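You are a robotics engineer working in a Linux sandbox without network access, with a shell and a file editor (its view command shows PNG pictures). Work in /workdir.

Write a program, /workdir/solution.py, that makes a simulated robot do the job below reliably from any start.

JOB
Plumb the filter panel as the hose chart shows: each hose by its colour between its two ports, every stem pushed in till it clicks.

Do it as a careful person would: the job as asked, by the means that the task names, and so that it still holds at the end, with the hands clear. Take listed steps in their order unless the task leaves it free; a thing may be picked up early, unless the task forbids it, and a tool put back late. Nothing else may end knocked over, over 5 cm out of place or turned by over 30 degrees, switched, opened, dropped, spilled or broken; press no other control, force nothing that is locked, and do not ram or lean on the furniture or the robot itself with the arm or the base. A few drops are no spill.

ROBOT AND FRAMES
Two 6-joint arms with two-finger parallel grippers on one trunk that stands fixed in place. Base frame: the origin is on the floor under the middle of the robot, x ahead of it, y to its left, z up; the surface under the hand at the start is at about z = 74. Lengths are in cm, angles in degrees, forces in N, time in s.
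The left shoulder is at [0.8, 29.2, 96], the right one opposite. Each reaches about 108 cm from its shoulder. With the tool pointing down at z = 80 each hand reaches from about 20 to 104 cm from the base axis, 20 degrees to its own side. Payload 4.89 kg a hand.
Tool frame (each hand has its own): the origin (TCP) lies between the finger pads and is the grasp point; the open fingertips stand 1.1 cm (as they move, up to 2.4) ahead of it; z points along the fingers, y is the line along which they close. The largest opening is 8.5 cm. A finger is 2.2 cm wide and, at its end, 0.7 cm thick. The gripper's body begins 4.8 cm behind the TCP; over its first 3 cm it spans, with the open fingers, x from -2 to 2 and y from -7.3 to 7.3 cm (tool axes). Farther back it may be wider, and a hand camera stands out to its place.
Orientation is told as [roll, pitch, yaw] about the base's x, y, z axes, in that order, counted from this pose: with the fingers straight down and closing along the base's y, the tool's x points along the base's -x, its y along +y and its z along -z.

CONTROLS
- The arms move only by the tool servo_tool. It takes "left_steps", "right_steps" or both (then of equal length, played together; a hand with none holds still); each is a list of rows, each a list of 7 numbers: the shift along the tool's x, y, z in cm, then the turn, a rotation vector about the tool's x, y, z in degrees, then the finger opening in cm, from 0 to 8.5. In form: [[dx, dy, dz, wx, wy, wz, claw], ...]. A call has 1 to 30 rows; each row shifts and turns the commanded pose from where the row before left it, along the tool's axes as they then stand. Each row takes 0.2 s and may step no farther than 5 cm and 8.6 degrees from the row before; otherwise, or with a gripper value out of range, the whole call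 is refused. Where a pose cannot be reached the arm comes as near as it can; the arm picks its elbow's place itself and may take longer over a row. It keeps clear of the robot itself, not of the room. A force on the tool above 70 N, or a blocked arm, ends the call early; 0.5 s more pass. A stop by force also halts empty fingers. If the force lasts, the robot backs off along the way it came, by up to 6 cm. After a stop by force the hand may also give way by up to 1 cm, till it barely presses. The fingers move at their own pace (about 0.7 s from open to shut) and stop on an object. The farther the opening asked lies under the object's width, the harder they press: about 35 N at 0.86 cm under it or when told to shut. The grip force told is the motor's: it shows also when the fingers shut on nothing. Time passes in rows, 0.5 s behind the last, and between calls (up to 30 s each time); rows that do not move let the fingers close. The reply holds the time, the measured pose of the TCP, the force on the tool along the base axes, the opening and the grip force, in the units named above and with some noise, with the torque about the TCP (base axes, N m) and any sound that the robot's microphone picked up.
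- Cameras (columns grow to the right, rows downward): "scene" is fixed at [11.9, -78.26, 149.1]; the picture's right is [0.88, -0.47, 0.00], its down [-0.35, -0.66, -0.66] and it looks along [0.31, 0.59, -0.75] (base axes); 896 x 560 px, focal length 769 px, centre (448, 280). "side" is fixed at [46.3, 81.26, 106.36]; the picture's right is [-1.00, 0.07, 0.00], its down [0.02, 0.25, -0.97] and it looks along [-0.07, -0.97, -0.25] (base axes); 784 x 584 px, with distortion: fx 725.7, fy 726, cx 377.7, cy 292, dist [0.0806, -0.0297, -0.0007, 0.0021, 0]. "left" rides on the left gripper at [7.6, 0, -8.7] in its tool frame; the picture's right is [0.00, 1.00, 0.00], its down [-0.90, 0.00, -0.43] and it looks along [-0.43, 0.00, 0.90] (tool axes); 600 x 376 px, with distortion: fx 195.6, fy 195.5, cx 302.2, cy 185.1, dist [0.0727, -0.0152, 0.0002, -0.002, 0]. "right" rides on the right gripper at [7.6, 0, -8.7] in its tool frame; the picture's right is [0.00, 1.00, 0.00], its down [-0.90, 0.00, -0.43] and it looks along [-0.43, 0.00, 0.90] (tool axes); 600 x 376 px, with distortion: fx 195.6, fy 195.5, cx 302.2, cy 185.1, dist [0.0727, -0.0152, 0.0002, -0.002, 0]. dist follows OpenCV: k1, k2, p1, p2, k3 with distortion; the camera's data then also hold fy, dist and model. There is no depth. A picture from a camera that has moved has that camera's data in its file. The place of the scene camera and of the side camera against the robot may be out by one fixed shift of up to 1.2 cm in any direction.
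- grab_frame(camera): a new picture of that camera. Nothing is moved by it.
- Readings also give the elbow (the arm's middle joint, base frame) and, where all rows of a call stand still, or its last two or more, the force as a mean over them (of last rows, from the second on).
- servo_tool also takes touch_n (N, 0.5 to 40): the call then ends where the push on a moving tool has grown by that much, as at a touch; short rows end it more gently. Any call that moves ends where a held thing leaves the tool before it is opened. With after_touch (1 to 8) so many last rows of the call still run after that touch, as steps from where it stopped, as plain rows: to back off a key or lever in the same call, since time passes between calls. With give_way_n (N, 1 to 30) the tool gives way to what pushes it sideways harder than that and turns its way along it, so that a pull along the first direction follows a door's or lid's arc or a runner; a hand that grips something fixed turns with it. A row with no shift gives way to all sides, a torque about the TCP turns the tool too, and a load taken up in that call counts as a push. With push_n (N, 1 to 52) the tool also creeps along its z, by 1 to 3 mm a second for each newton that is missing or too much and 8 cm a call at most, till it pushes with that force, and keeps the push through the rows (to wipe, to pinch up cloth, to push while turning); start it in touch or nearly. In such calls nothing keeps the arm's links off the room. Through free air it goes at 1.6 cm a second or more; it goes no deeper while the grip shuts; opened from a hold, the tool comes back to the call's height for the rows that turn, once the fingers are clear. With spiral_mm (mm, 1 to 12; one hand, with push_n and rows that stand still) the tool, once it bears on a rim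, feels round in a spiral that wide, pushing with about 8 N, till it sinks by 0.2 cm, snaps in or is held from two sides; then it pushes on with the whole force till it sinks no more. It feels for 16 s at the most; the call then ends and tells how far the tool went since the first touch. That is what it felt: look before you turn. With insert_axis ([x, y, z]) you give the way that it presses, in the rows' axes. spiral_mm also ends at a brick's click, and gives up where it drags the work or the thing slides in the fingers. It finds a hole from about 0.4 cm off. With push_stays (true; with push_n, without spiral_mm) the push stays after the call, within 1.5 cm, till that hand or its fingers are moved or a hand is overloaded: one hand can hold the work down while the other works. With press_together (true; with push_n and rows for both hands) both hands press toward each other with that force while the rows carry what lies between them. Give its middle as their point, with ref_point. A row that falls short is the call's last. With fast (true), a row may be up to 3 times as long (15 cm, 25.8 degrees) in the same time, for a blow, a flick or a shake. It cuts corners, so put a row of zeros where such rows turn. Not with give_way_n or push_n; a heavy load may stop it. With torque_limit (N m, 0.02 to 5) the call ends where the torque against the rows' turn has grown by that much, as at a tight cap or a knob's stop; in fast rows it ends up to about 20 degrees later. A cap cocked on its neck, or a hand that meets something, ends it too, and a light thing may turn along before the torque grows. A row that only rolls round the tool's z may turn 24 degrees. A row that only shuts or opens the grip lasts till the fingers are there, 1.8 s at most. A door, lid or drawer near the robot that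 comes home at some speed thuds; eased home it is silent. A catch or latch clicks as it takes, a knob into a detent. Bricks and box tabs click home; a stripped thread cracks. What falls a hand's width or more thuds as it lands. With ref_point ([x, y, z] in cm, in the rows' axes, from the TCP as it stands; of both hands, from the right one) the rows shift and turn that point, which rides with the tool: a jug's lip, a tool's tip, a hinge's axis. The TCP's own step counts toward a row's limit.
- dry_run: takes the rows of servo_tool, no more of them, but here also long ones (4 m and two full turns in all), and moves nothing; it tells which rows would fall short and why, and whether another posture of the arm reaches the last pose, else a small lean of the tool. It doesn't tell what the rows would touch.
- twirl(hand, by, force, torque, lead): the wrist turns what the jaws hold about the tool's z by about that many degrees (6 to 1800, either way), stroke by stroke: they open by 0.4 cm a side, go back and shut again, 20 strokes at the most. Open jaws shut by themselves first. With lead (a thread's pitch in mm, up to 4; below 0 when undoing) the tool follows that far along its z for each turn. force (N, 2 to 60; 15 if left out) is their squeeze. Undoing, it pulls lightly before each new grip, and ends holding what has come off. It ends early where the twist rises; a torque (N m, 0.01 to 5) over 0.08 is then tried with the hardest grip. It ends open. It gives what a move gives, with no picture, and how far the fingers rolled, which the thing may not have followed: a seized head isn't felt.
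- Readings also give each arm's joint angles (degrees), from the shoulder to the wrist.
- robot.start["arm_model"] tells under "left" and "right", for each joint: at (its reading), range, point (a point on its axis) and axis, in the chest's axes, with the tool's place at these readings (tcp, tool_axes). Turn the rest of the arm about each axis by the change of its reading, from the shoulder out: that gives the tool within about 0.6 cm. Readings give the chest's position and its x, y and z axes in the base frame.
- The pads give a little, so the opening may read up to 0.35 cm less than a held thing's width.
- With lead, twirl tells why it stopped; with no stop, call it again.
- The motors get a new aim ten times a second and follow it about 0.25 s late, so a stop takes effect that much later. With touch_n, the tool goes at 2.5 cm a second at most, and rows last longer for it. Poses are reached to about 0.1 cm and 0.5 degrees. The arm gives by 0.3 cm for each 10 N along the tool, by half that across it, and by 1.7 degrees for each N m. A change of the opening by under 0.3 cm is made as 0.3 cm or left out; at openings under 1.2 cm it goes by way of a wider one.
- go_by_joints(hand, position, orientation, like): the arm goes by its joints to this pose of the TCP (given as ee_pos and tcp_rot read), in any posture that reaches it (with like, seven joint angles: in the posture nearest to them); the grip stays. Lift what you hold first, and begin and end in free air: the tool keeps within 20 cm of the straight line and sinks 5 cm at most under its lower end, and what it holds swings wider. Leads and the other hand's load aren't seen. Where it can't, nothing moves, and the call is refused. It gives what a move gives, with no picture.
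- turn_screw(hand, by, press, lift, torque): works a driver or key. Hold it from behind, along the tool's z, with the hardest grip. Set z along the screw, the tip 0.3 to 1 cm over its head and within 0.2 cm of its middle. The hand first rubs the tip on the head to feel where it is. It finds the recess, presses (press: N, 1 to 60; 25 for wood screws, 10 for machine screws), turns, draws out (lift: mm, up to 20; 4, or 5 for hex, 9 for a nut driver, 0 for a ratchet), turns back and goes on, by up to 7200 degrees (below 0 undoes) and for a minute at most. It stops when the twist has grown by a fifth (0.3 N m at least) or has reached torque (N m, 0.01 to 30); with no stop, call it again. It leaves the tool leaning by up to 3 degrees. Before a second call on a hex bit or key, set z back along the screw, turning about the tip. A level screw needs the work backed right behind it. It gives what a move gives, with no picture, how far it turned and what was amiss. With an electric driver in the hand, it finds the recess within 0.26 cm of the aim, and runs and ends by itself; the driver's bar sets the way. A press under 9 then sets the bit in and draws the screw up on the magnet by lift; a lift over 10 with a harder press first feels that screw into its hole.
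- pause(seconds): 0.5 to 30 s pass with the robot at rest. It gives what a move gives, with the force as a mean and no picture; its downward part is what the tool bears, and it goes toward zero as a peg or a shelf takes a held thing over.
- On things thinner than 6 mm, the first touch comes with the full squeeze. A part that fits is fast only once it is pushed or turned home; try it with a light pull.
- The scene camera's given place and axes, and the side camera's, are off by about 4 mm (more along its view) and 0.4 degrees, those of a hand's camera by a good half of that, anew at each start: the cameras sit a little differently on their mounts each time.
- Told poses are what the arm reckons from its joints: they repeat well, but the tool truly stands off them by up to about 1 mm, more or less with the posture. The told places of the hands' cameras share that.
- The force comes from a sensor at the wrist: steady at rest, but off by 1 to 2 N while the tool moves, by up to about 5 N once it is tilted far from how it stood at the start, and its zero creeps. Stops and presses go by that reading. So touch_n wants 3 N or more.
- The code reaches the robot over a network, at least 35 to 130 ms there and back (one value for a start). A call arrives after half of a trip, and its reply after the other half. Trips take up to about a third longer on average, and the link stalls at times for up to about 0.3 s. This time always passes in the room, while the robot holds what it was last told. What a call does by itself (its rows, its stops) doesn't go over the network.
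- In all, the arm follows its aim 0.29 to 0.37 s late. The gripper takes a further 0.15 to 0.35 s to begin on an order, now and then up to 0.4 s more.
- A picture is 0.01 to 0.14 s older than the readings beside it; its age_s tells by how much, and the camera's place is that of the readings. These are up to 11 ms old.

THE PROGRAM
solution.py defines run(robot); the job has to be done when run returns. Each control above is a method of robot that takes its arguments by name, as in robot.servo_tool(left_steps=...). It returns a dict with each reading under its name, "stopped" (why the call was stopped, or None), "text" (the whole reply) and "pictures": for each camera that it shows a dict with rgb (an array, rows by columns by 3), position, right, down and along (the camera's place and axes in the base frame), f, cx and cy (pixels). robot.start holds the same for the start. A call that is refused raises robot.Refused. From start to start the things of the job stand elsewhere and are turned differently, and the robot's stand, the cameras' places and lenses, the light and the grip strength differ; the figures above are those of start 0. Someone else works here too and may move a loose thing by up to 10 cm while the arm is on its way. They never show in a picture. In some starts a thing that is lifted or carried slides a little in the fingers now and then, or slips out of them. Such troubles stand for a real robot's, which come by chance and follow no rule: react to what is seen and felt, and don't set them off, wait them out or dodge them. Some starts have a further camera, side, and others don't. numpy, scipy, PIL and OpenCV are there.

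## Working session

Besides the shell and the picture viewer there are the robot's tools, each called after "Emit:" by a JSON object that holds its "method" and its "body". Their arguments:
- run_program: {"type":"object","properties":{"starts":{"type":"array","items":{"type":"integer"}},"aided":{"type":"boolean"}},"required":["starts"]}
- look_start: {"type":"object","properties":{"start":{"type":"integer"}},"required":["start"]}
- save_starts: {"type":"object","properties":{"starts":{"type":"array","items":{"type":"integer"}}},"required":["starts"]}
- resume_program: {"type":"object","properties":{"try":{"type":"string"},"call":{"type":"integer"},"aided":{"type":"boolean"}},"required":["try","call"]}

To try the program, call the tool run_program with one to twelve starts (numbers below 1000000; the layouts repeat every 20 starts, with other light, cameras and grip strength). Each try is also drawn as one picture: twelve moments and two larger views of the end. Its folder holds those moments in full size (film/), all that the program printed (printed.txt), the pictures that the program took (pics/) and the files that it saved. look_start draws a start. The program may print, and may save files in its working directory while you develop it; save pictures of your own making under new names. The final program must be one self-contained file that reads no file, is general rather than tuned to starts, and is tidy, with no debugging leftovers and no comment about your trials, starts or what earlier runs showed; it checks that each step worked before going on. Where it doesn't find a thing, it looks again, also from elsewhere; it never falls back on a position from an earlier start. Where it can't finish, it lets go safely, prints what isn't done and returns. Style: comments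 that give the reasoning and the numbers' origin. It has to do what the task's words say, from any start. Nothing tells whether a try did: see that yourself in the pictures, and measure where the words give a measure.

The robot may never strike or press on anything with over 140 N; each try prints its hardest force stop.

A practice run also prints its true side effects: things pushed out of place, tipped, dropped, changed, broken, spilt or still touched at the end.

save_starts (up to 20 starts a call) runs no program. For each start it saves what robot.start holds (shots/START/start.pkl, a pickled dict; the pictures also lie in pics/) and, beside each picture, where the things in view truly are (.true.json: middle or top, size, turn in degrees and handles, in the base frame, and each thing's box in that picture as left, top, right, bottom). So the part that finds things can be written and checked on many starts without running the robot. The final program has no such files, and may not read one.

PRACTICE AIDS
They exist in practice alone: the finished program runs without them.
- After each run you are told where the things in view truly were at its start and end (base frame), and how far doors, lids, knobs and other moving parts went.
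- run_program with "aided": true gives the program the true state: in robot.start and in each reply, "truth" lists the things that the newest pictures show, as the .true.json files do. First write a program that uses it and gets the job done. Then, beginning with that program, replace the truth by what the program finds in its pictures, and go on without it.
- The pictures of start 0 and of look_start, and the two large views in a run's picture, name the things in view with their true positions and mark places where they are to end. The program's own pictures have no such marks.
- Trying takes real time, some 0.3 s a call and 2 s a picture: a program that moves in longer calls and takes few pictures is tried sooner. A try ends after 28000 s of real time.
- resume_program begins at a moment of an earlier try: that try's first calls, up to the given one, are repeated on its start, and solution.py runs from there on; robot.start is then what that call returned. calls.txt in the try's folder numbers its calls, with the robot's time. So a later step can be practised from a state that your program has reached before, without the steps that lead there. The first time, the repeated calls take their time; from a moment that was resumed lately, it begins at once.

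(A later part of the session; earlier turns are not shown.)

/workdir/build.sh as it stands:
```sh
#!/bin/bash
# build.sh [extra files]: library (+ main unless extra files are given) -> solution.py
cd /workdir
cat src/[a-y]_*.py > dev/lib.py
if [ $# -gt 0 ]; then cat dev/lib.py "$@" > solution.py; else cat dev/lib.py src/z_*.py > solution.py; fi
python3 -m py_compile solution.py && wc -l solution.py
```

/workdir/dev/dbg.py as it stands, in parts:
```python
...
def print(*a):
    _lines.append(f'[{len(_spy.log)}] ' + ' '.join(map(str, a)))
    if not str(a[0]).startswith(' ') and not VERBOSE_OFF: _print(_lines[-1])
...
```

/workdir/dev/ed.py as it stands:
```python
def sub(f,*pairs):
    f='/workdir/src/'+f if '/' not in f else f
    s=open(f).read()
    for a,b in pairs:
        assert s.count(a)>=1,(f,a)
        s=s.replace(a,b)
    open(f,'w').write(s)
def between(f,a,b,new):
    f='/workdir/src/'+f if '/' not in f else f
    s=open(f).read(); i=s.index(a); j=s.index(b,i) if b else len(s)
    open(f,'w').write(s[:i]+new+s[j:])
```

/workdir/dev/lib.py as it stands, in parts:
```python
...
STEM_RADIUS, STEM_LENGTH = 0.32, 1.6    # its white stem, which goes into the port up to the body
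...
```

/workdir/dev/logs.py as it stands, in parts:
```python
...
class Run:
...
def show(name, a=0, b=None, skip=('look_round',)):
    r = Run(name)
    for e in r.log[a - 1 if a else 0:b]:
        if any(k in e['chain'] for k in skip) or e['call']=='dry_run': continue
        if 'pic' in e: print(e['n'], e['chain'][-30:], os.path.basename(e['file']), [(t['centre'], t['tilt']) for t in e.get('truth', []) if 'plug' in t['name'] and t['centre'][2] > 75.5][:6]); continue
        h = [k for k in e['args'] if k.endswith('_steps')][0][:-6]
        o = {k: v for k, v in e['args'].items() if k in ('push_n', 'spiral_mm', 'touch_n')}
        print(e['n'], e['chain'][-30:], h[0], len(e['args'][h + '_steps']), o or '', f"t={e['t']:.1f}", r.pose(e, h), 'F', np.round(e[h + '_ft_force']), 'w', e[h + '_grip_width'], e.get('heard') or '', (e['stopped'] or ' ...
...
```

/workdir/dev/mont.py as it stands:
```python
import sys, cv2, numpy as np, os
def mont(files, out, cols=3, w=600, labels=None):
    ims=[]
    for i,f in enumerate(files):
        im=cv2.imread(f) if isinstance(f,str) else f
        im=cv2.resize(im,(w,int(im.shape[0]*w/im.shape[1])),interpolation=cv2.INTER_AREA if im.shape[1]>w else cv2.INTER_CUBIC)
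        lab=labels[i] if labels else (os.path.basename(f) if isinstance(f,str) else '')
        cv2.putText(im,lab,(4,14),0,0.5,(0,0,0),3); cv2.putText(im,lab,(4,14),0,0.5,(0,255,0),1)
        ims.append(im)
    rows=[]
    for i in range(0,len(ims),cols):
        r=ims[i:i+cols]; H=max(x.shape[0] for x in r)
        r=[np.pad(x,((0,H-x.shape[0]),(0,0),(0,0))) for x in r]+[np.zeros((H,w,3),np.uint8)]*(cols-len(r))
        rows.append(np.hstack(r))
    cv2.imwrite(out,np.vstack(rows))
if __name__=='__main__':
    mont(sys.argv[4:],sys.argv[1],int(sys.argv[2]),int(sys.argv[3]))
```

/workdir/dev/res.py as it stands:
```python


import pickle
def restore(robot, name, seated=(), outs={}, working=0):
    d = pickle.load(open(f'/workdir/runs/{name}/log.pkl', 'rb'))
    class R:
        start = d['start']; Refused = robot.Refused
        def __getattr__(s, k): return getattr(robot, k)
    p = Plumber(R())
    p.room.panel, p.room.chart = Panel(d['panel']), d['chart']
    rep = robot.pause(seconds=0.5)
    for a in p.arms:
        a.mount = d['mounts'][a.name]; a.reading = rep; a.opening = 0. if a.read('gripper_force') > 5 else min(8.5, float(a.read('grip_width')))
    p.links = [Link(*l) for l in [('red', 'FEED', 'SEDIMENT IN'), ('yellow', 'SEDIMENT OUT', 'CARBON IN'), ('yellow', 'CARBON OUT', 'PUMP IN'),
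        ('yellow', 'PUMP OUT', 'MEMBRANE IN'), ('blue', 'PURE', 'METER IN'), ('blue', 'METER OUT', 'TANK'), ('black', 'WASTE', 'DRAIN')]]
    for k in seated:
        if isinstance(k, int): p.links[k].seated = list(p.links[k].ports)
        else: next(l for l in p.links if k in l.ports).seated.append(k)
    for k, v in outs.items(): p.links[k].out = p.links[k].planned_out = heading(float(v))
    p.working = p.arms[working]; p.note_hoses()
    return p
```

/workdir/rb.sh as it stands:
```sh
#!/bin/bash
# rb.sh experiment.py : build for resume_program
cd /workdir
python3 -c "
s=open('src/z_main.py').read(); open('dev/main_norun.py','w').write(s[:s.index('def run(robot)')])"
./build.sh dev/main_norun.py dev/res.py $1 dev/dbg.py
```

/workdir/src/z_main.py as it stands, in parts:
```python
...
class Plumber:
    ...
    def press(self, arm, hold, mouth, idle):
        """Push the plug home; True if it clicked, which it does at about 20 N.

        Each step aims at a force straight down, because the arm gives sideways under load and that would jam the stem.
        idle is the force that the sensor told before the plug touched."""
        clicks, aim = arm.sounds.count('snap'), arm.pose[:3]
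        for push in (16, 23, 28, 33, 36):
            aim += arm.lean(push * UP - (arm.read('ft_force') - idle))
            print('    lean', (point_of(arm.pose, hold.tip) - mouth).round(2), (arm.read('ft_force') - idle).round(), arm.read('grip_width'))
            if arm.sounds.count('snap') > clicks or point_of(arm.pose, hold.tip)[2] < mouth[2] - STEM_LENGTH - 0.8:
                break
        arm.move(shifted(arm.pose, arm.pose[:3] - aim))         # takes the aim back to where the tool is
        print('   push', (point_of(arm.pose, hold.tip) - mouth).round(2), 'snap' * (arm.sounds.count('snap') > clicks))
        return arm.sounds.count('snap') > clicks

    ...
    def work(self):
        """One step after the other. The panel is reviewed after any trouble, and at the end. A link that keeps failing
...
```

```bash
cd /workdir/dev && cat ../runs/037_start10/lines.txt; python3 logs.py 037_start10 | cut -c1-150; python3 - <<'E'
from logs import *
r=Run('037_start10'); print([e['file'] for e in r.pics])
cv2.imwrite('/tmp/a.png',np.hstack([cv2.resize(cv2.imread(e['file'])[100:280,200:400],None,fx=2.5,fy=2.5,interpolation=cv2.INTER_CUBIC) for e in r.pics]))
E
cd /workdir; cat > dev/x2.py <<'E'
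def run(robot):
    p = restore(robot, '036_start7', [0, 'SEDIMENT OUT'], {1: 134}, 0)
    p.links = p.links[:2]; p.work()
E
./rb.sh dev/x2.py
```

```text
[6]     lean [ 0.12  0.12 -1.3 ] [-2.  0.  8.] 0.48
[7]     lean [ 0.18  0.11 -1.33] [-2.  0. 18.] 0.55
[8]     lean [ 0.21  0.17 -1.37] [-3. -1. 25.] 0.55
[9]     lean [ 0.22  0.21 -1.4 ] [-4. -2. 30.] 0.55
[10]     lean [ 0.18  0.18 -1.5 ] [-2. -0. 31.] 0.59
[11]    push [-0.01  0.11 -1.52] snap
['/workdir/runs/037_start10/pics/390_right.png', '/workdir/runs/037_start10/pics/397_right.png', '/workdir/runs/037_start10/pics/401_right.png']
1772 solution.pyTraceback (most recent call last):
  File "/workdir/dev/logs.py", line 26, in <module>
    import sys; show(sys.argv[1], *map(int, sys.argv[2:]))
                ~~~~^^^^^^^^^^^^^^^^^^^^^^^^^^^^^^^^^^^^^^
  File "/workdir/dev/logs.py", line 22, in show
    h = [k for k in e['args'] if k.endswith('_steps')][0][:-6]
        ~~~~~~~~~~~~~~~~~~~~~~~~~~~~~~~~~~~~~~~~~~~~~~^^^
IndexError: list index out of range
```

View /tmp/a.png

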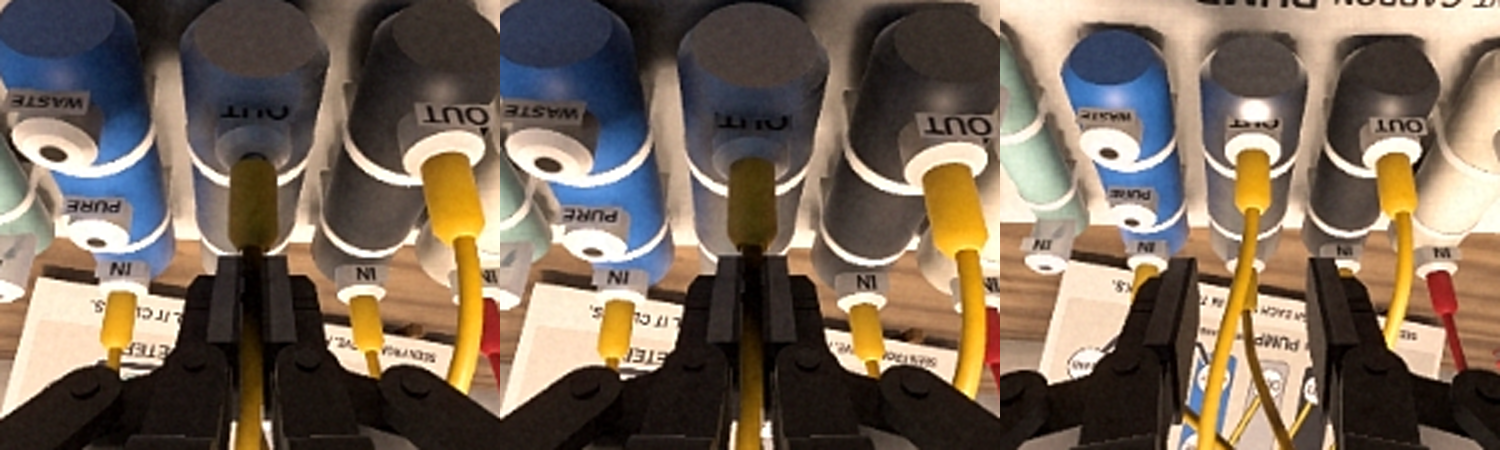

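```bash
cd /workdir && python3 - <<'E'
import sys; sys.path.insert(0,'dev')
from ed import *
sub('src/z_main.py',("(16, 23, 28, 33, 36)","(16, 23, 28, 33, 38, 44)"),("mouth[2] - STEM_LENGTH - 0.8:\n                break","mouth[2] - STEM_LENGTH - 0.3:\n                break                   # it is home, or it slides in the fingers"),("which it does at about 20 N.","which takes 20 to 30 N."))
sub('dev/logs.py',("e['call']=='dry_run': continue","e['call'] in ('dry_run','pause'): continue"))
E
./rb.sh dev/x2.py
```

```text
1772 solution.py
```

Emit:
{"method": "resume_program", "body": {"try": "036_start7", "call": 134, "aided": true}}

```text
start 7: the program ran to its end; ended at 346 s after 99 calls; force stops 0; side effects: none; picture: runs/038_start7/film.png
truly, at the start (base frame, cm): red hose middle [48.7, 50.1, 74.4]; red hose plug middle [51.0, 41.3, 74.7], turned 38.0 degrees; red hose plug middle [54.6, 43.1, 74.7], turned 175.0 degrees; yellow hose middle [55.8, 38.3, 74.4]; yellow hose plug middle [51.1, 30.3, 74.7], turned 7.0 degrees; yellow hose plug middle [55.0, 30.7, 74.7], turned -175.0 degrees; yellow hose middle [67.5, 50.0, 74.4]; yellow hose plug middle [65.7, 41.1, 74.7], turned 7.0 degrees; yellow hose plug middle [69.7, 41.2, 74.7], turned 176.0 degrees; yellow hose middle [77.4, 49.8, 74.4]; yellow hose plug middle [78.3, 40.7, 74.7], turned 24.0 degrees; yellow hose plug middle [82.1, 42.0, 74.7], turned -167.0 degrees; blue hose middle [54.7, -20.4, 74.4]; blue hose plug middle [52.5, -11.5, 74.7], turned 20.0 degrees; blue hose plug middle [56.5, -11.4, 74.7], turned 152.0 degrees; blue hose middle [62.2, -25.1, 74.4]
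truly, at the end (base frame, cm): red hose middle [69.6, 26.4, 90.3]; red hose plug middle [63.9, 29.3, 81.7], turned -104.0 degrees; red hose plug middle [75.0, 23.3, 81.7], turned -127.0 degrees; yellow hose middle [70.5, 22.9, 88.1]; yellow hose plug middle [75.0, 17.3, 81.7], turned -18.0 degrees; yellow hose plug middle [63.9, 23.3, 81.7], turned -136.0 degrees; yellow hose middle [67.5, 50.0, 74.4]; yellow hose plug middle [65.7, 41.1, 74.7], turned 7.0 degrees; yellow hose plug middle [69.7, 41.2, 74.7], turned 176.0 degrees; yellow hose middle [77.4, 49.8, 74.4]; yellow hose plug middle [78.3, 40.7, 74.7], turned 24.0 degrees; yellow hose plug middle [82.1, 42.0, 74.7], turned -167.0 degrees; blue hose middle [54.7, -20.4, 74.4]; blue hose plug middle [52.5, -11.5, 74.7], turned 20.0 degrees; blue hose plug middle [56.5, -11.4, 74.7], turned 152.0 degrees; blue hose middle [62.2, -25.1, 74.4]
real 132
```

```bash
cd /workdir/dev && grep -v -E 'lean|tap' ../runs/038_start7/lines.txt | cut -c1-180;  python3 - <<'E'
from logs import *
r=Run('038_start7')
for e in r.pics: print(e['n'],e['chain'][-25:],[(t['centre'],t['tilt']) for t in e.get('truth',[]) if 'yellow' in t['name'] and t['centre'][2]>76 and t['centre']!=[63.8,23.3,81.7]])
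E
```

```text
[1]  ## yellow hose SEDIMENT OUT - CARBON IN True 190
[8]    cands [(0.19, 0.19, [0.5, -0.1, 0.3]), (-0.04, 0.51, [2.5, 0.6, -0.1]), (-0.27, 0.4, [0.5, -2.2, 2.7]), (-0.28, 0.38, [1.9, -3.5, 2.8])]
[8]  hanging left 2 0.19 [62.19 25.21 80.11]
[12]    cands [(0.16, 0.11, [0.5, -0.1, 0.3]), (-0.14, 0.38, [2.5, 0.7, -0.2])]
[12]  hanging left 3 0.16 [62.18 25.24 80.12]
[15]    cands [(0.13, 0.06, [0.4, -0.1, 0.2]), (0.21, 0.38, [2.5, 0.6, -0.2])]
[15]  hanging left 4 0.21 [64.19 25.87 79.68]
[18]    cands [(0.04, -0.06, [0.3, 0.2, 0.4]), (0.22, 0.4, [2.5, 0.6, -0.2])]
[18]  hanging left 5 0.22 [64.18 25.89 79.65]
[18]    panel 4 0.47 [-0.09  0.1   0.   -0.65]
[18]  rehang left inf [  65.    24.8   86.7  -26.   -39.2 -166.2] [  60.1   28.7   88.2   -0.   -33.  -114.7]
[19] yellow hose SEDIMENT OUT - CARBON IN: the hanging plug cannot be reached
[21]  ## yellow hose SEDIMENT OUT - CARBON IN False 224
[24]    found 0.78 [69.29 11.27 81.21 -0.18]
[36]    panel 35 0.4 [ 0.12 -0.04  0.    0.4 ]
[36]    review FEED True 0.004014731389446524
[36]    review SEDIMENT IN True 0.0677058846077756
[36]    review SEDIMENT OUT True -0.2954733836536576
[36]    review CARBON IN False None
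[36]  ## yellow hose SEDIMENT OUT - CARBON IN True 239
[43]    cands [(0.35, 0.47, [-0.1, -0.3, -0.4]), (-0.04, 0.5, [-1.8, -3.3, 2.9]), (0.35, 0.47, [-0.1, -0.3, -0.4]), (0.2, 0.42, [2.2, -1.2, 3.7])]
[43]  hanging left 2 0.35 [64.17 25.81 79.44]
[47]    cands [(0.35, 0.5, [-0.1, -0.3, -0.4]), (0.35, 0.54, [-0.0, -0.3, -0.4]), (0.25, 0.39, [-1.7, -3.2, 2.8]), (0.18, 0.35, [-3.0, -0.9, 3.8])]
[47]  hanging left 3 0.35 [64.23 25.85 79.47]
[50]    cands [(0.37, 0.52, [-0.1, -0.3, -0.3]), (0.38, 0.56, [-0.1, -0.3, -0.4])]
[50]  hanging left 4 0.38 [64.19 25.86 79.45]
[50]    panel 3 0.12 [-0.1   0.07  0.   -0.1 ]
[50]  rehang left 53.6 [ 62.9  25.5  87.1  11.4 -15.8 -37.2] [ 58.7  28.4  88.   -0.  -33.  -40. ]
[59]  ## yellow hose SEDIMENT OUT - CARBON IN True 284
[66]    cands [(0.5, 0.63, [0.2, -0.1, 0.4]), (0.51, 0.63, [0.2, -0.1, 0.4]), (-0.18, 0.56, [0.7, -2.0, 2.6]), (-0.22, 0.53, [1.8, -0.3, 2.9])]
[66]  hanging left 2 0.51 [61.89 25.36 80.24]
[66]    panel 0 inf [0. 0. 0. 0.]
[66]  second 20 [ -6. -35. -12.] 105.00000000000001
[69]    cands [(0.55, 0.67, [0.3, -0.1, 0.4]), (0.54, 0.67, [0.2, -0.1, 0.4]), (-0.17, 0.47, [3.4, -2.8, 1.3]), (-0.23, 0.45, [0.8, -1.8, 2.5])]
[69]  final [61.95 25.38 80.23] [ 0.06 -0.07 -1.  ]
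[74]    panel 3 0.25 [ 0.09  0.04  0.   -0.01]
[76]    rim [-0.27 33.  ] [-0. -1.  0.]
[78]    feel [-0.03  0.1  -1.06] : it sank and bears again, or is
[82]    push [ 0.03 -0.02 -1.59] snap
[84]  ## None False 331
[87]    found 0.78 [69.37 11.25 81.21  0.04]
[99]    panel 33 0.42 [ 0.01 -0.12  0.    0.12]
[99]    review FEED True 0.09910978361631351
[99]    review SEDIMENT IN True -0.13865181662058035
[99]    review SEDIMENT OUT True -0.025402590652149115
[99]    review CARBON IN True -0.10982495426802075Traceback (most recent call last):
  File "<stdin>", line 3, in <module>
KeyError: 'tilt'
```

View /workdir/runs/038_start7/film.png

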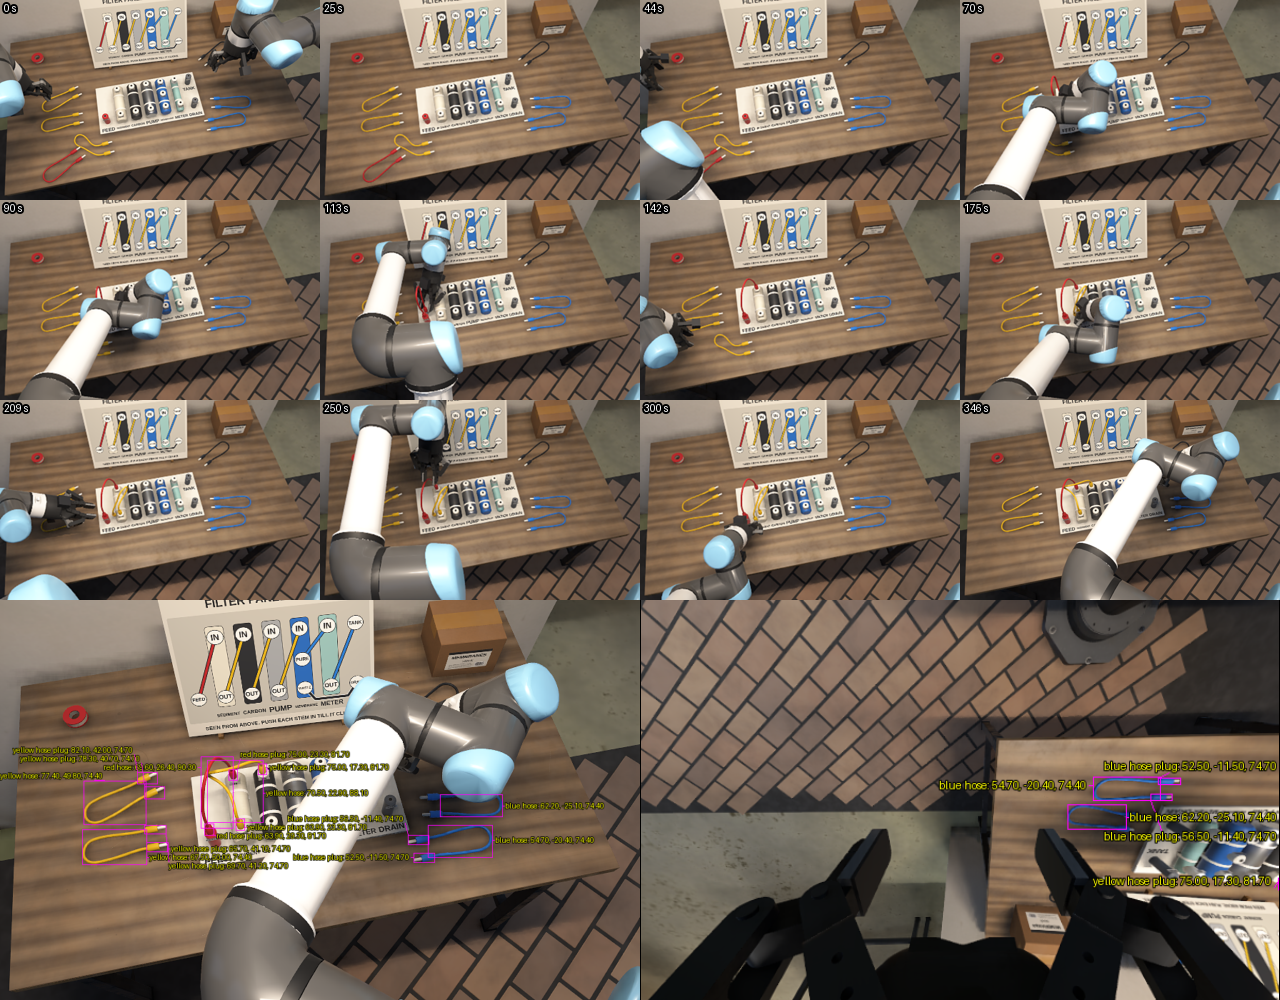

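```bash
cd /workdir && ls && wc -l src/* && cat build.sh rb.sh dev/x2.py && ls runs | tail -20
```

```text
__pycache__
build.sh
dev
pics
rb.sh
runs
shots
solution.py
src
start0
v
  128 src/a_head.py
   78 src/b_view.py
  135 src/c_arm.py
  113 src/d_panel.py
   64 src/e_chart.py
  139 src/f_room.py
  126 src/g_plugs.py
  129 src/h_hoses.py
  289 src/i_plans.py
  499 src/z_main.py
 1700 total
#!/bin/bash
# build.sh [extra files]: library (+ main unless extra files are given) -> solution.py
cd /workdir
cat src/[a-y]_*.py > dev/lib.py
if [ $# -gt 0 ]; then cat dev/lib.py "$@" > solution.py; else cat dev/lib.py src/z_*.py > solution.py; fi
python3 -m py_compile solution.py && wc -l solution.py
#!/bin/bash
# rb.sh experiment.py : build for resume_program
cd /workdir
python3 -c "
s=open('src/z_main.py').read(); open('dev/main_norun.py','w').write(s[:s.index('def run(robot)')])"
./build.sh dev/main_norun.py dev/res.py $1 dev/dbg.py
def run(robot):
    p = restore(robot, '036_start7', [0, 'SEDIMENT OUT'], {1: 134}, 0)
    p.links = p.links[:2]; p.work()
033_start13
033_start14
033_start16
033_start18
033_start4
033_start5
033_start7
034_start1
034_start5
035_start5
036_start10
036_start12
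036_start13
036_start14
036_start16
036_start18
036_start4
036_start7
037_start10
038_start7
```

```bash
cd /workdir && cat src/a_head.py src/b_view.py src/c_arm.py
```

```text
"""Plumb the filter panel as its hose chart shows.

Each hose is a springy U with a plug at both ends. One plug is taken off the table and clicked into its port. The
other one then hangs beside it; it is found by the hand camera, taken, and clicked into the second port.
Lengths are in cm, angles in degrees, forces in N, all in the robot's base frame unless a comment says otherwise.
"""
from contextlib import suppress
from dataclasses import dataclass, field, replace
from itertools import combinations, product

import cv2
import numpy as np
from scipy.optimize import least_squares
from scipy.sparse.csgraph import dijkstra
from scipy.spatial import cKDTree
from scipy.spatial.transform import Rotation

# ---------------------------------------------------------------------------------------------------- the equipment
# Panel frame: origin between the pump's ports at the height of the port tops, x toward the chart, y to the left.
# The sizes of the panel and the hoses are measured in calibrated hand-camera pictures.
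PORTS = {'FEED': (-5.6, 18), 'SEDIMENT IN': (5.6, 12), 'SEDIMENT OUT': (-5.6, 12), 'CARBON IN': (5.6, 6),
         'CARBON OUT': (-5.6, 6), 'PUMP IN': (5.6, 0), 'PUMP OUT': (-5.6, 0), 'MEMBRANE IN': (5.6, -6),
         'PURE': (0, -6), 'WASTE': (-5.6, -6), 'METER IN': (5.6, -12), 'METER OUT': (-5.6, -12),
         'TANK': (5.6, -18), 'DRAIN': (-5.6, -18)}
PORT_GRID = np.array([(x, y, 0) for x, y in PORTS.values()], float)
PORT_HEIGHT = 7.2                       # port tops above the table
POST_RADIUS = 1.25                      # of the post round each port
CARTRIDGES = [(12, -3.9, 2.1), (6, -3.9, 2.1), (0, -3.9, 2.3), (-6, -3.9, 2.1), (-12, -4.6, 1.4)]       # y, z, radius
PLATE = (10.5, 21.6, 1.0)               # half depth, half width and thickness of the base plate
STOCK_CORNER = (24, -70, -9), (60, -33, 4.5)    # room for the carton behind, from the panel's origin along the base's axes
NOMINAL_TABLE = 74.0                    # from the robot's description; the panel's measured height replaces it

BODY_RADIUS, BODY_LENGTH = 0.7, 2.6     # a plug's coloured body
STEM_RADIUS, STEM_LENGTH = 0.32, 1.6    # its white stem, which goes into the port up to the body
PLUG_LENGTH = BODY_LENGTH + STEM_LENGTH
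CATCH = 1.05                            # so far it slides in freely; the rest takes a push
TUBE_RADIUS, TUBE_LENGTH = 0.3, 28.8
COLOURS = ('red', 'yellow', 'blue', 'black')

UP = np.array([0., 0., 1.])


class Trouble(Exception):
    """A step did not work out; the text says how."""


# ---------------------------------------------------------------------------------------------------------- geometry
FINGERS_DOWN = np.diag([-1., 1., -1.])


def unit(v):
    v = np.asarray(v, float)
    return v / np.maximum(np.linalg.norm(v, axis=-1, keepdims=True), 1e-12)


def heading(degrees):
    """The level unit vector (or vectors) with this azimuth."""
    a = np.radians(degrees)
    return np.stack([np.cos(a), np.sin(a), np.zeros_like(a)], -1)


def azimuth(v):
    v = np.asarray(v)
    return np.degrees(np.arctan2(v[..., 1], v[..., 0]))


def wrapped(degrees):
    return (np.asarray(degrees) + 180) % 360 - 180


def angle_between(a, b):
    return np.degrees(np.arccos(np.clip(np.sum(unit(a) * unit(b), -1), -1, 1)))


def about_z(degrees):
    return Rotation.from_euler('z', degrees, degrees=True).as_matrix()


def tool_axes(angles):
    """Roll, pitch and yaw as the robot tells them -> matrix whose columns are the tool's axes."""
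    return Rotation.from_euler('xyz', angles, degrees=True).as_matrix() @ FINGERS_DOWN


def tool_angles(axes):
    return Rotation.from_matrix(axes @ FINGERS_DOWN).as_euler('xyz', degrees=True)


def pose_with(point, at, angles):
    """The pose (x, y, z, roll, pitch, yaw) in which this point of the tool frame lies at the given place."""
    return np.r_[at - tool_axes(angles) @ point, angles]


def point_of(pose, point):
    return pose[:3] + np.asarray(point) @ tool_axes(pose[3:]).T


def shifted(pose, by):
    return pose + np.r_[by, 0, 0, 0]


def segment_distance(points, a, b):
    along = np.clip((points - a) @ (b - a) / np.sum((b - a) ** 2), 0, 1)
    return np.linalg.norm(points - a - along[..., None] * (b - a), axis=-1)


def box_distance(points, low, high):
    gap = np.maximum(np.asarray(low) - points, points - np.asarray(high))
    return np.linalg.norm(np.maximum(gap, 0), axis=-1) + np.minimum(gap.max(-1), 0)


def first_in_cell(coordinates, count):
    """Marks the first few rows that fall into each unit cell."""
    cells = np.round(coordinates) @ 257. ** np.arange(coordinates.shape[1])
    order = np.argsort(cells, kind='stable')
    marks = np.zeros(len(cells), bool)
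    marks[order] = np.arange(len(cells)) - np.searchsorted(cells[order], cells[order]) < count
    return marks


def climb(score, spreads, rounds):
    """The offsets that maximise score(offsets, round), by cross-entropy search from zero with the given spreads."""
    random = np.random.default_rng(0)
    mean, spread = np.zeros(len(spreads)), np.diag(np.square(spreads))
    for number in range(rounds):
        guesses = random.multivariate_normal(mean, spread, 220)
        best = guesses[np.argsort(score(guesses, number))[-30:]]
        mean, spread = best.mean(0), 0.25 * spread + np.cov(best.T)
    return mean

# ----------------------------------------------------------------------------------------------------------- cameras
CAMERA = np.array([7.6, 0., -8.7])      # the hand camera's place in the tool frame
FINGER_ROW = 210                        # the fingers never reach above this row of its picture
PALM_ROW = 335                          # between them it sees down to this one


class View:
    """One picture with its camera. mount corrects the told place: a shift and a turn in the camera's own axes."""

    def __init__(self, picture, mount, last_row=FINGER_ROW):
        self.picture, self.rgb, self.last_row = picture, picture['rgb'], last_row
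        u, _, vt = np.linalg.svd(np.array([picture['right'], picture['down'], picture['along']], float))
        self.centre = np.array(picture['position'], float) + mount[:3] @ u @ vt
        self.axes = Rotation.from_rotvec(mount[3:]).as_matrix() @ u @ vt
        self.focal = np.array([picture['f'], picture.get('fy', picture['f'])], float)
        self.middle = np.array([picture['cx'], picture['cy']], float)
        self.distortion = np.array(picture.get('dist', np.zeros(5)), float)
        self.maps = {}

    def tint(self, colour):
        """How strongly each pixel shows the colour, scaled so that a hose or stem stands about 1 above the table.

        The hues are differences of channels over the brightest one, which neither shade nor exposure changes much."""
        if colour not in self.maps:
            r, g, b = self.rgb.astype(np.float32).transpose(2, 0, 1)
            top = np.maximum(np.maximum(r, g), b) + 25
            self.maps[colour] = {
                'red': lambda: np.clip((r - g - np.abs(g - b)) / top / 0.5, 0, 1.2),
                'yellow': lambda: np.clip((np.minimum(r, g) - b - np.abs(r - g) / 2) / top / 0.35, 0.1, 1.3),
                'blue': lambda: np.clip((b - r) / top / 0.6, -0.25, 1.2),
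                'black': lambda: -np.log(top) / 0.75,
                'white': lambda: np.log(np.minimum(np.minimum(r, g), b) + 25) / 0.7}[colour]()
        return self.maps[colour]

    def streaks(self, colour):
        """The tint above that of the surroundings, for things up to about 3 cm wide."""
        if ('streaks', colour) not in self.maps:
            tint = cv2.GaussianBlur(self.tint(colour), (0, 0), 0.7)
            self.maps['streaks', colour] = cv2.morphologyEx(tint, cv2.MORPH_TOPHAT, np.ones((19, 19)))
        return self.maps['streaks', colour]

    def shows(self, points):
        """Whether the points lie in the picture, above the fingers."""
        column, row = np.moveaxis(self.pixel(points), -1, 0)
        return (column > 5) & (column < self.rgb.shape[1] - 6) & (row > 5) & (row < self.last_row)

    def pixel(self, points):
        """Column and row of each point. What lies far outside the view is held at the picture's outskirts."""
        q = (np.asarray(points, float) - self.centre) @ self.axes.T
        depth = np.maximum(q[..., 2], 1e-3)
        x, y = np.clip(q[..., 0] / depth, -1.8, 1.8), np.clip(q[..., 1] / depth, -1.2, 1.2)
        k1, k2, p1, p2, k3 = self.distortion
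        r2 = x * x + y * y
        gain = 1 + r2 * (k1 + r2 * (k2 + r2 * k3))
        return np.stack([x * gain + 2 * p1 * x * y + p2 * (r2 + 2 * x * x),
                         y * gain + 2 * p2 * x * y + p1 * (r2 + 2 * y * y)], -1) * self.focal + self.middle

    def sample(self, image, points):
        """The image's values where the points appear."""
        pixels = self.pixel(points).astype(np.float32)
        flat = np.pad(pixels.reshape(-1, 2), ((0, -pixels[..., 0].size % 1024), (0, 0))).reshape(-1, 1024, 2)
        values = cv2.remap(image, flat, None, cv2.INTER_LINEAR, borderMode=cv2.BORDER_REPLICATE)
        return values.reshape(-1, *image.shape[2:])[:pixels[..., 0].size].reshape(pixels.shape[:-1] + image.shape[2:])


def level_grid(middle, half, step):
    """Points on the level plane through middle; the first index runs along x, the second along y."""
    x, y = (np.arange(-round(h / step), round(h / step) + 1) * step for h in half)
    return np.stack(np.broadcast_arrays(x[:, None], y[None, :], 0.), -1) + middle


def camera_pose(target, distance, pitch, yaw):
    """The hand pose that shows the target from this distance, 18 degrees above the picture's middle.

    That is the middle of the part of the picture that the fingers leave free."""
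    return pose_with(CAMERA + distance * np.array([-0.13, 0., 0.99]), target, [0., pitch, yaw])



# -------------------------------------------------------------------------------------------------------------- arms
GIVE = np.array([0.025, 0.025, 0.042])  # cm per N along the tool's axes, measured while pushing a plug


class Arm:
    """One arm with its gripper and camera. A pose is x, y, z, roll, pitch, yaw of the tool."""

    def __init__(self, robot, name):
        self.robot, self.name = robot, name
        self.side = 1 if name == 'left' else -1
        self.rest = np.array([42, 58 * self.side, 112, 0, 0, 0.])   # out of the other arm's way and out of its pictures
        self.mount = np.zeros(6)
        self.reading = robot.start
        self.opening = min(8.5, float(self.read('grip_width')))
        self.sounds = ''
        model, chest = robot.start['arm_model'][name], np.array(robot.start['chest axes'], float)
        used = [i for i, axis in enumerate(model['axis']) if np.any(axis)]
        self.joint_axes = unit(np.array(model['axis'])[used] @ chest)
        self.joint_points = np.array(model['point'])[used] @ chest + robot.start['chest position']
        self.model_joints = np.array(model['at'])[used]
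        self.model_pose = self.pose
        # The joints stop about 5 degrees inside their ranges. The hand would meet the shoulder if the upper arm leant
        # back further, and the arm keeps its posture only if elbow and wrist stay clear of their straight positions.
        self.limits = np.array(model['range'], float)[used] + [7, -7]
        self.limits[1:3, 0], self.limits[4] = (-40, 20), (16, 164)
        tcp, _, points, _ = self.forward(self.inverse(self.rest)[0])
        base, shoulder, elbow, wrist = points[0, :4]
        self.resting_links = [(shoulder, elbow + shoulder - base), (elbow, wrist), (wrist, tcp[0])]

    def read(self, what):
        return np.array(self.reading[f'{self.name}_{what}'], float)

    @property
    def pose(self):
        return np.r_[self.read('ee_pos'), self.read('tcp_rot')]

    # ---- kinematics
    def forward(self, joints):
        """For each row of joint angles: TCP, tool axes, and a point on each joint's axis with that axis."""
        turn, shift = np.tile(np.eye(3), (len(joints), 1, 1)), np.zeros((len(joints), 3))
        points, axes = [], []
        for point, axis, angle in zip(self.joint_points, self.joint_axes, np.radians(joints - self.model_joints).T):
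            points.append(turn @ point + shift)
            axes.append(turn @ axis)
            step = Rotation.from_rotvec(axes[-1] * angle[:, None]).as_matrix()
            turn, shift = step @ turn, np.einsum('nij,nj->ni', step, shift - points[-1]) + points[-1]
        return (turn @ self.model_pose[:3] + shift, turn @ tool_axes(self.model_pose[3:]),
                np.stack(points, 1), np.stack(axes, 1))

    def inverse(self, poses):
        """Joint angles for each pose in the arm's usual posture, and whether they were found (damped Newton)."""
        poses = np.atleast_2d(poses)
        goal_axes = tool_axes(poses[:, 3:])
        joints = np.tile(self.model_joints, (len(poses), 1))
        base = self.joint_points[0]
        swing = wrapped(azimuth(poses[:, :3] - 24 * goal_axes[:, :, 2] - base) - azimuth(self.model_pose[:3] - base))
        joints[:, 0] -= self.side * swing
        joints[:, 5] += self.side * (poses[:, 5] - self.model_pose[5] - swing)
        for _ in range(14):
            tcp, axes, points, lines = self.forward(joints)
            error = np.c_[poses[:, :3] - tcp, 30 * Rotation.from_matrix(goal_axes @ axes.transpose(0, 2, 1)).as_rotvec()]
            if np.abs(error).max() < 0.02:
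                break
            jacobian = np.concatenate([np.cross(lines, tcp[:, None] - points), 30 * lines], 2)
            step = np.linalg.solve(jacobian @ jacobian.transpose(0, 2, 1) + np.eye(6), jacobian @ error[..., None])
            joints += np.degrees(step[..., 0] / np.maximum(1, np.abs(step).max(1) / 0.4))
        joints[:, 5] = wrapped(joints[:, 5])
        return joints, np.abs(error).max(1) < 0.1

    # ---- motion
    def servo(self, rows, **options):
        try:
            self.reading = self.robot.servo_tool(**self.steps(rows), **options)
        except self.robot.Refused as refusal:
            raise Trouble(f'the robot refused a move: {refusal}')
        self.sounds += f" {self.reading.get('heard') or ''}"
        return self.reading['stopped']

    def steps(self, rows):
        return {f'{self.name}_steps': [[float(value) for value in row] + [float(self.opening)] for row in rows]}

    def rows(self, path):
        """The rows that lead from the present pose through a path of poses."""
        poses = np.vstack([self.pose, path])
        axes = tool_axes(poses[:, 3:])
        shifts = np.einsum('nji,nj->ni', axes[:-1], np.diff(poses[:, :3], axis=0))
        return np.c_[shifts, Rotation.from_matrix(axes[:-1].transpose(0, 2, 1) @ axes[1:]).as_rotvec(degrees=True)]

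    def gets_through(self, path):
        """Whether the robot's own check, which knows its body, passes a path."""
        rows = self.rows(path[np.unique(np.linspace(0, len(path) - 1, 30).round().astype(int))])
        try:
            return 'fall short' not in self.robot.dry_run(**self.steps(rows))['text']
        except self.robot.Refused:
            return False

    def follow(self, path, **options):
        """Play a path of poses, one for each row. Returns why the robot stopped early, or None."""
        for first in range(0, len(path), 30):
            rows = self.rows(path[first:first + 30])
            rows[:, :3] /= np.maximum(1, np.linalg.norm(rows[:, :3], axis=1, keepdims=True) / 4.95)     # the limits of a row
            rows[:, 3:] /= np.maximum(1, np.linalg.norm(rows[:, 3:], axis=1, keepdims=True) / 8.55)
            if stopped := self.servo(rows, **options):
                return stopped
        return None

    def move(self, *poses, pivot=np.zeros(3), step=2., **options):
        """Go through the poses, with the pivot (a point of the tool frame) on straight lines."""
        path = []
        for a, b in zip([self.pose, *poses], poses):
            turn = wrapped(b[3:] - a[3:])
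            swept = np.linalg.norm(turn) + 0.5 * abs(turn[0])
            start, end = point_of(a, pivot), point_of(b, pivot)
            length = np.linalg.norm(end - start) + np.radians(swept) * np.linalg.norm(pivot)
            count = int(np.ceil(max(length / step, swept / 7.5, 1)))
            angles = np.linspace(a[3:], a[3:] + turn, count + 1)[1:]
            path.append(np.c_[np.linspace(start, end, count + 1)[1:] - tool_axes(angles) @ pivot, angles])
        return self.follow(np.vstack(path), **options)

    def lean(self, force):
        """Shift the aim by as much as the arm gives under this force (base axes) on the tool. Returns that shift."""
        axes = tool_axes(self.pose[3:])
        self.servo([np.r_[-GIVE * (force @ axes), 0, 0, 0]])
        return axes @ (-GIVE * (force @ axes))

    def grip(self, opening):
        """Set the fingers and return the width that they come to."""
        self.opening = opening
        self.servo([np.zeros(6)])
        return float(self.read('grip_width'))

    def look(self, last_row=FINGER_ROW):
        return View(self.robot.grab_frame(camera=self.name)['pictures'][self.name], self.mount, last_row)
```

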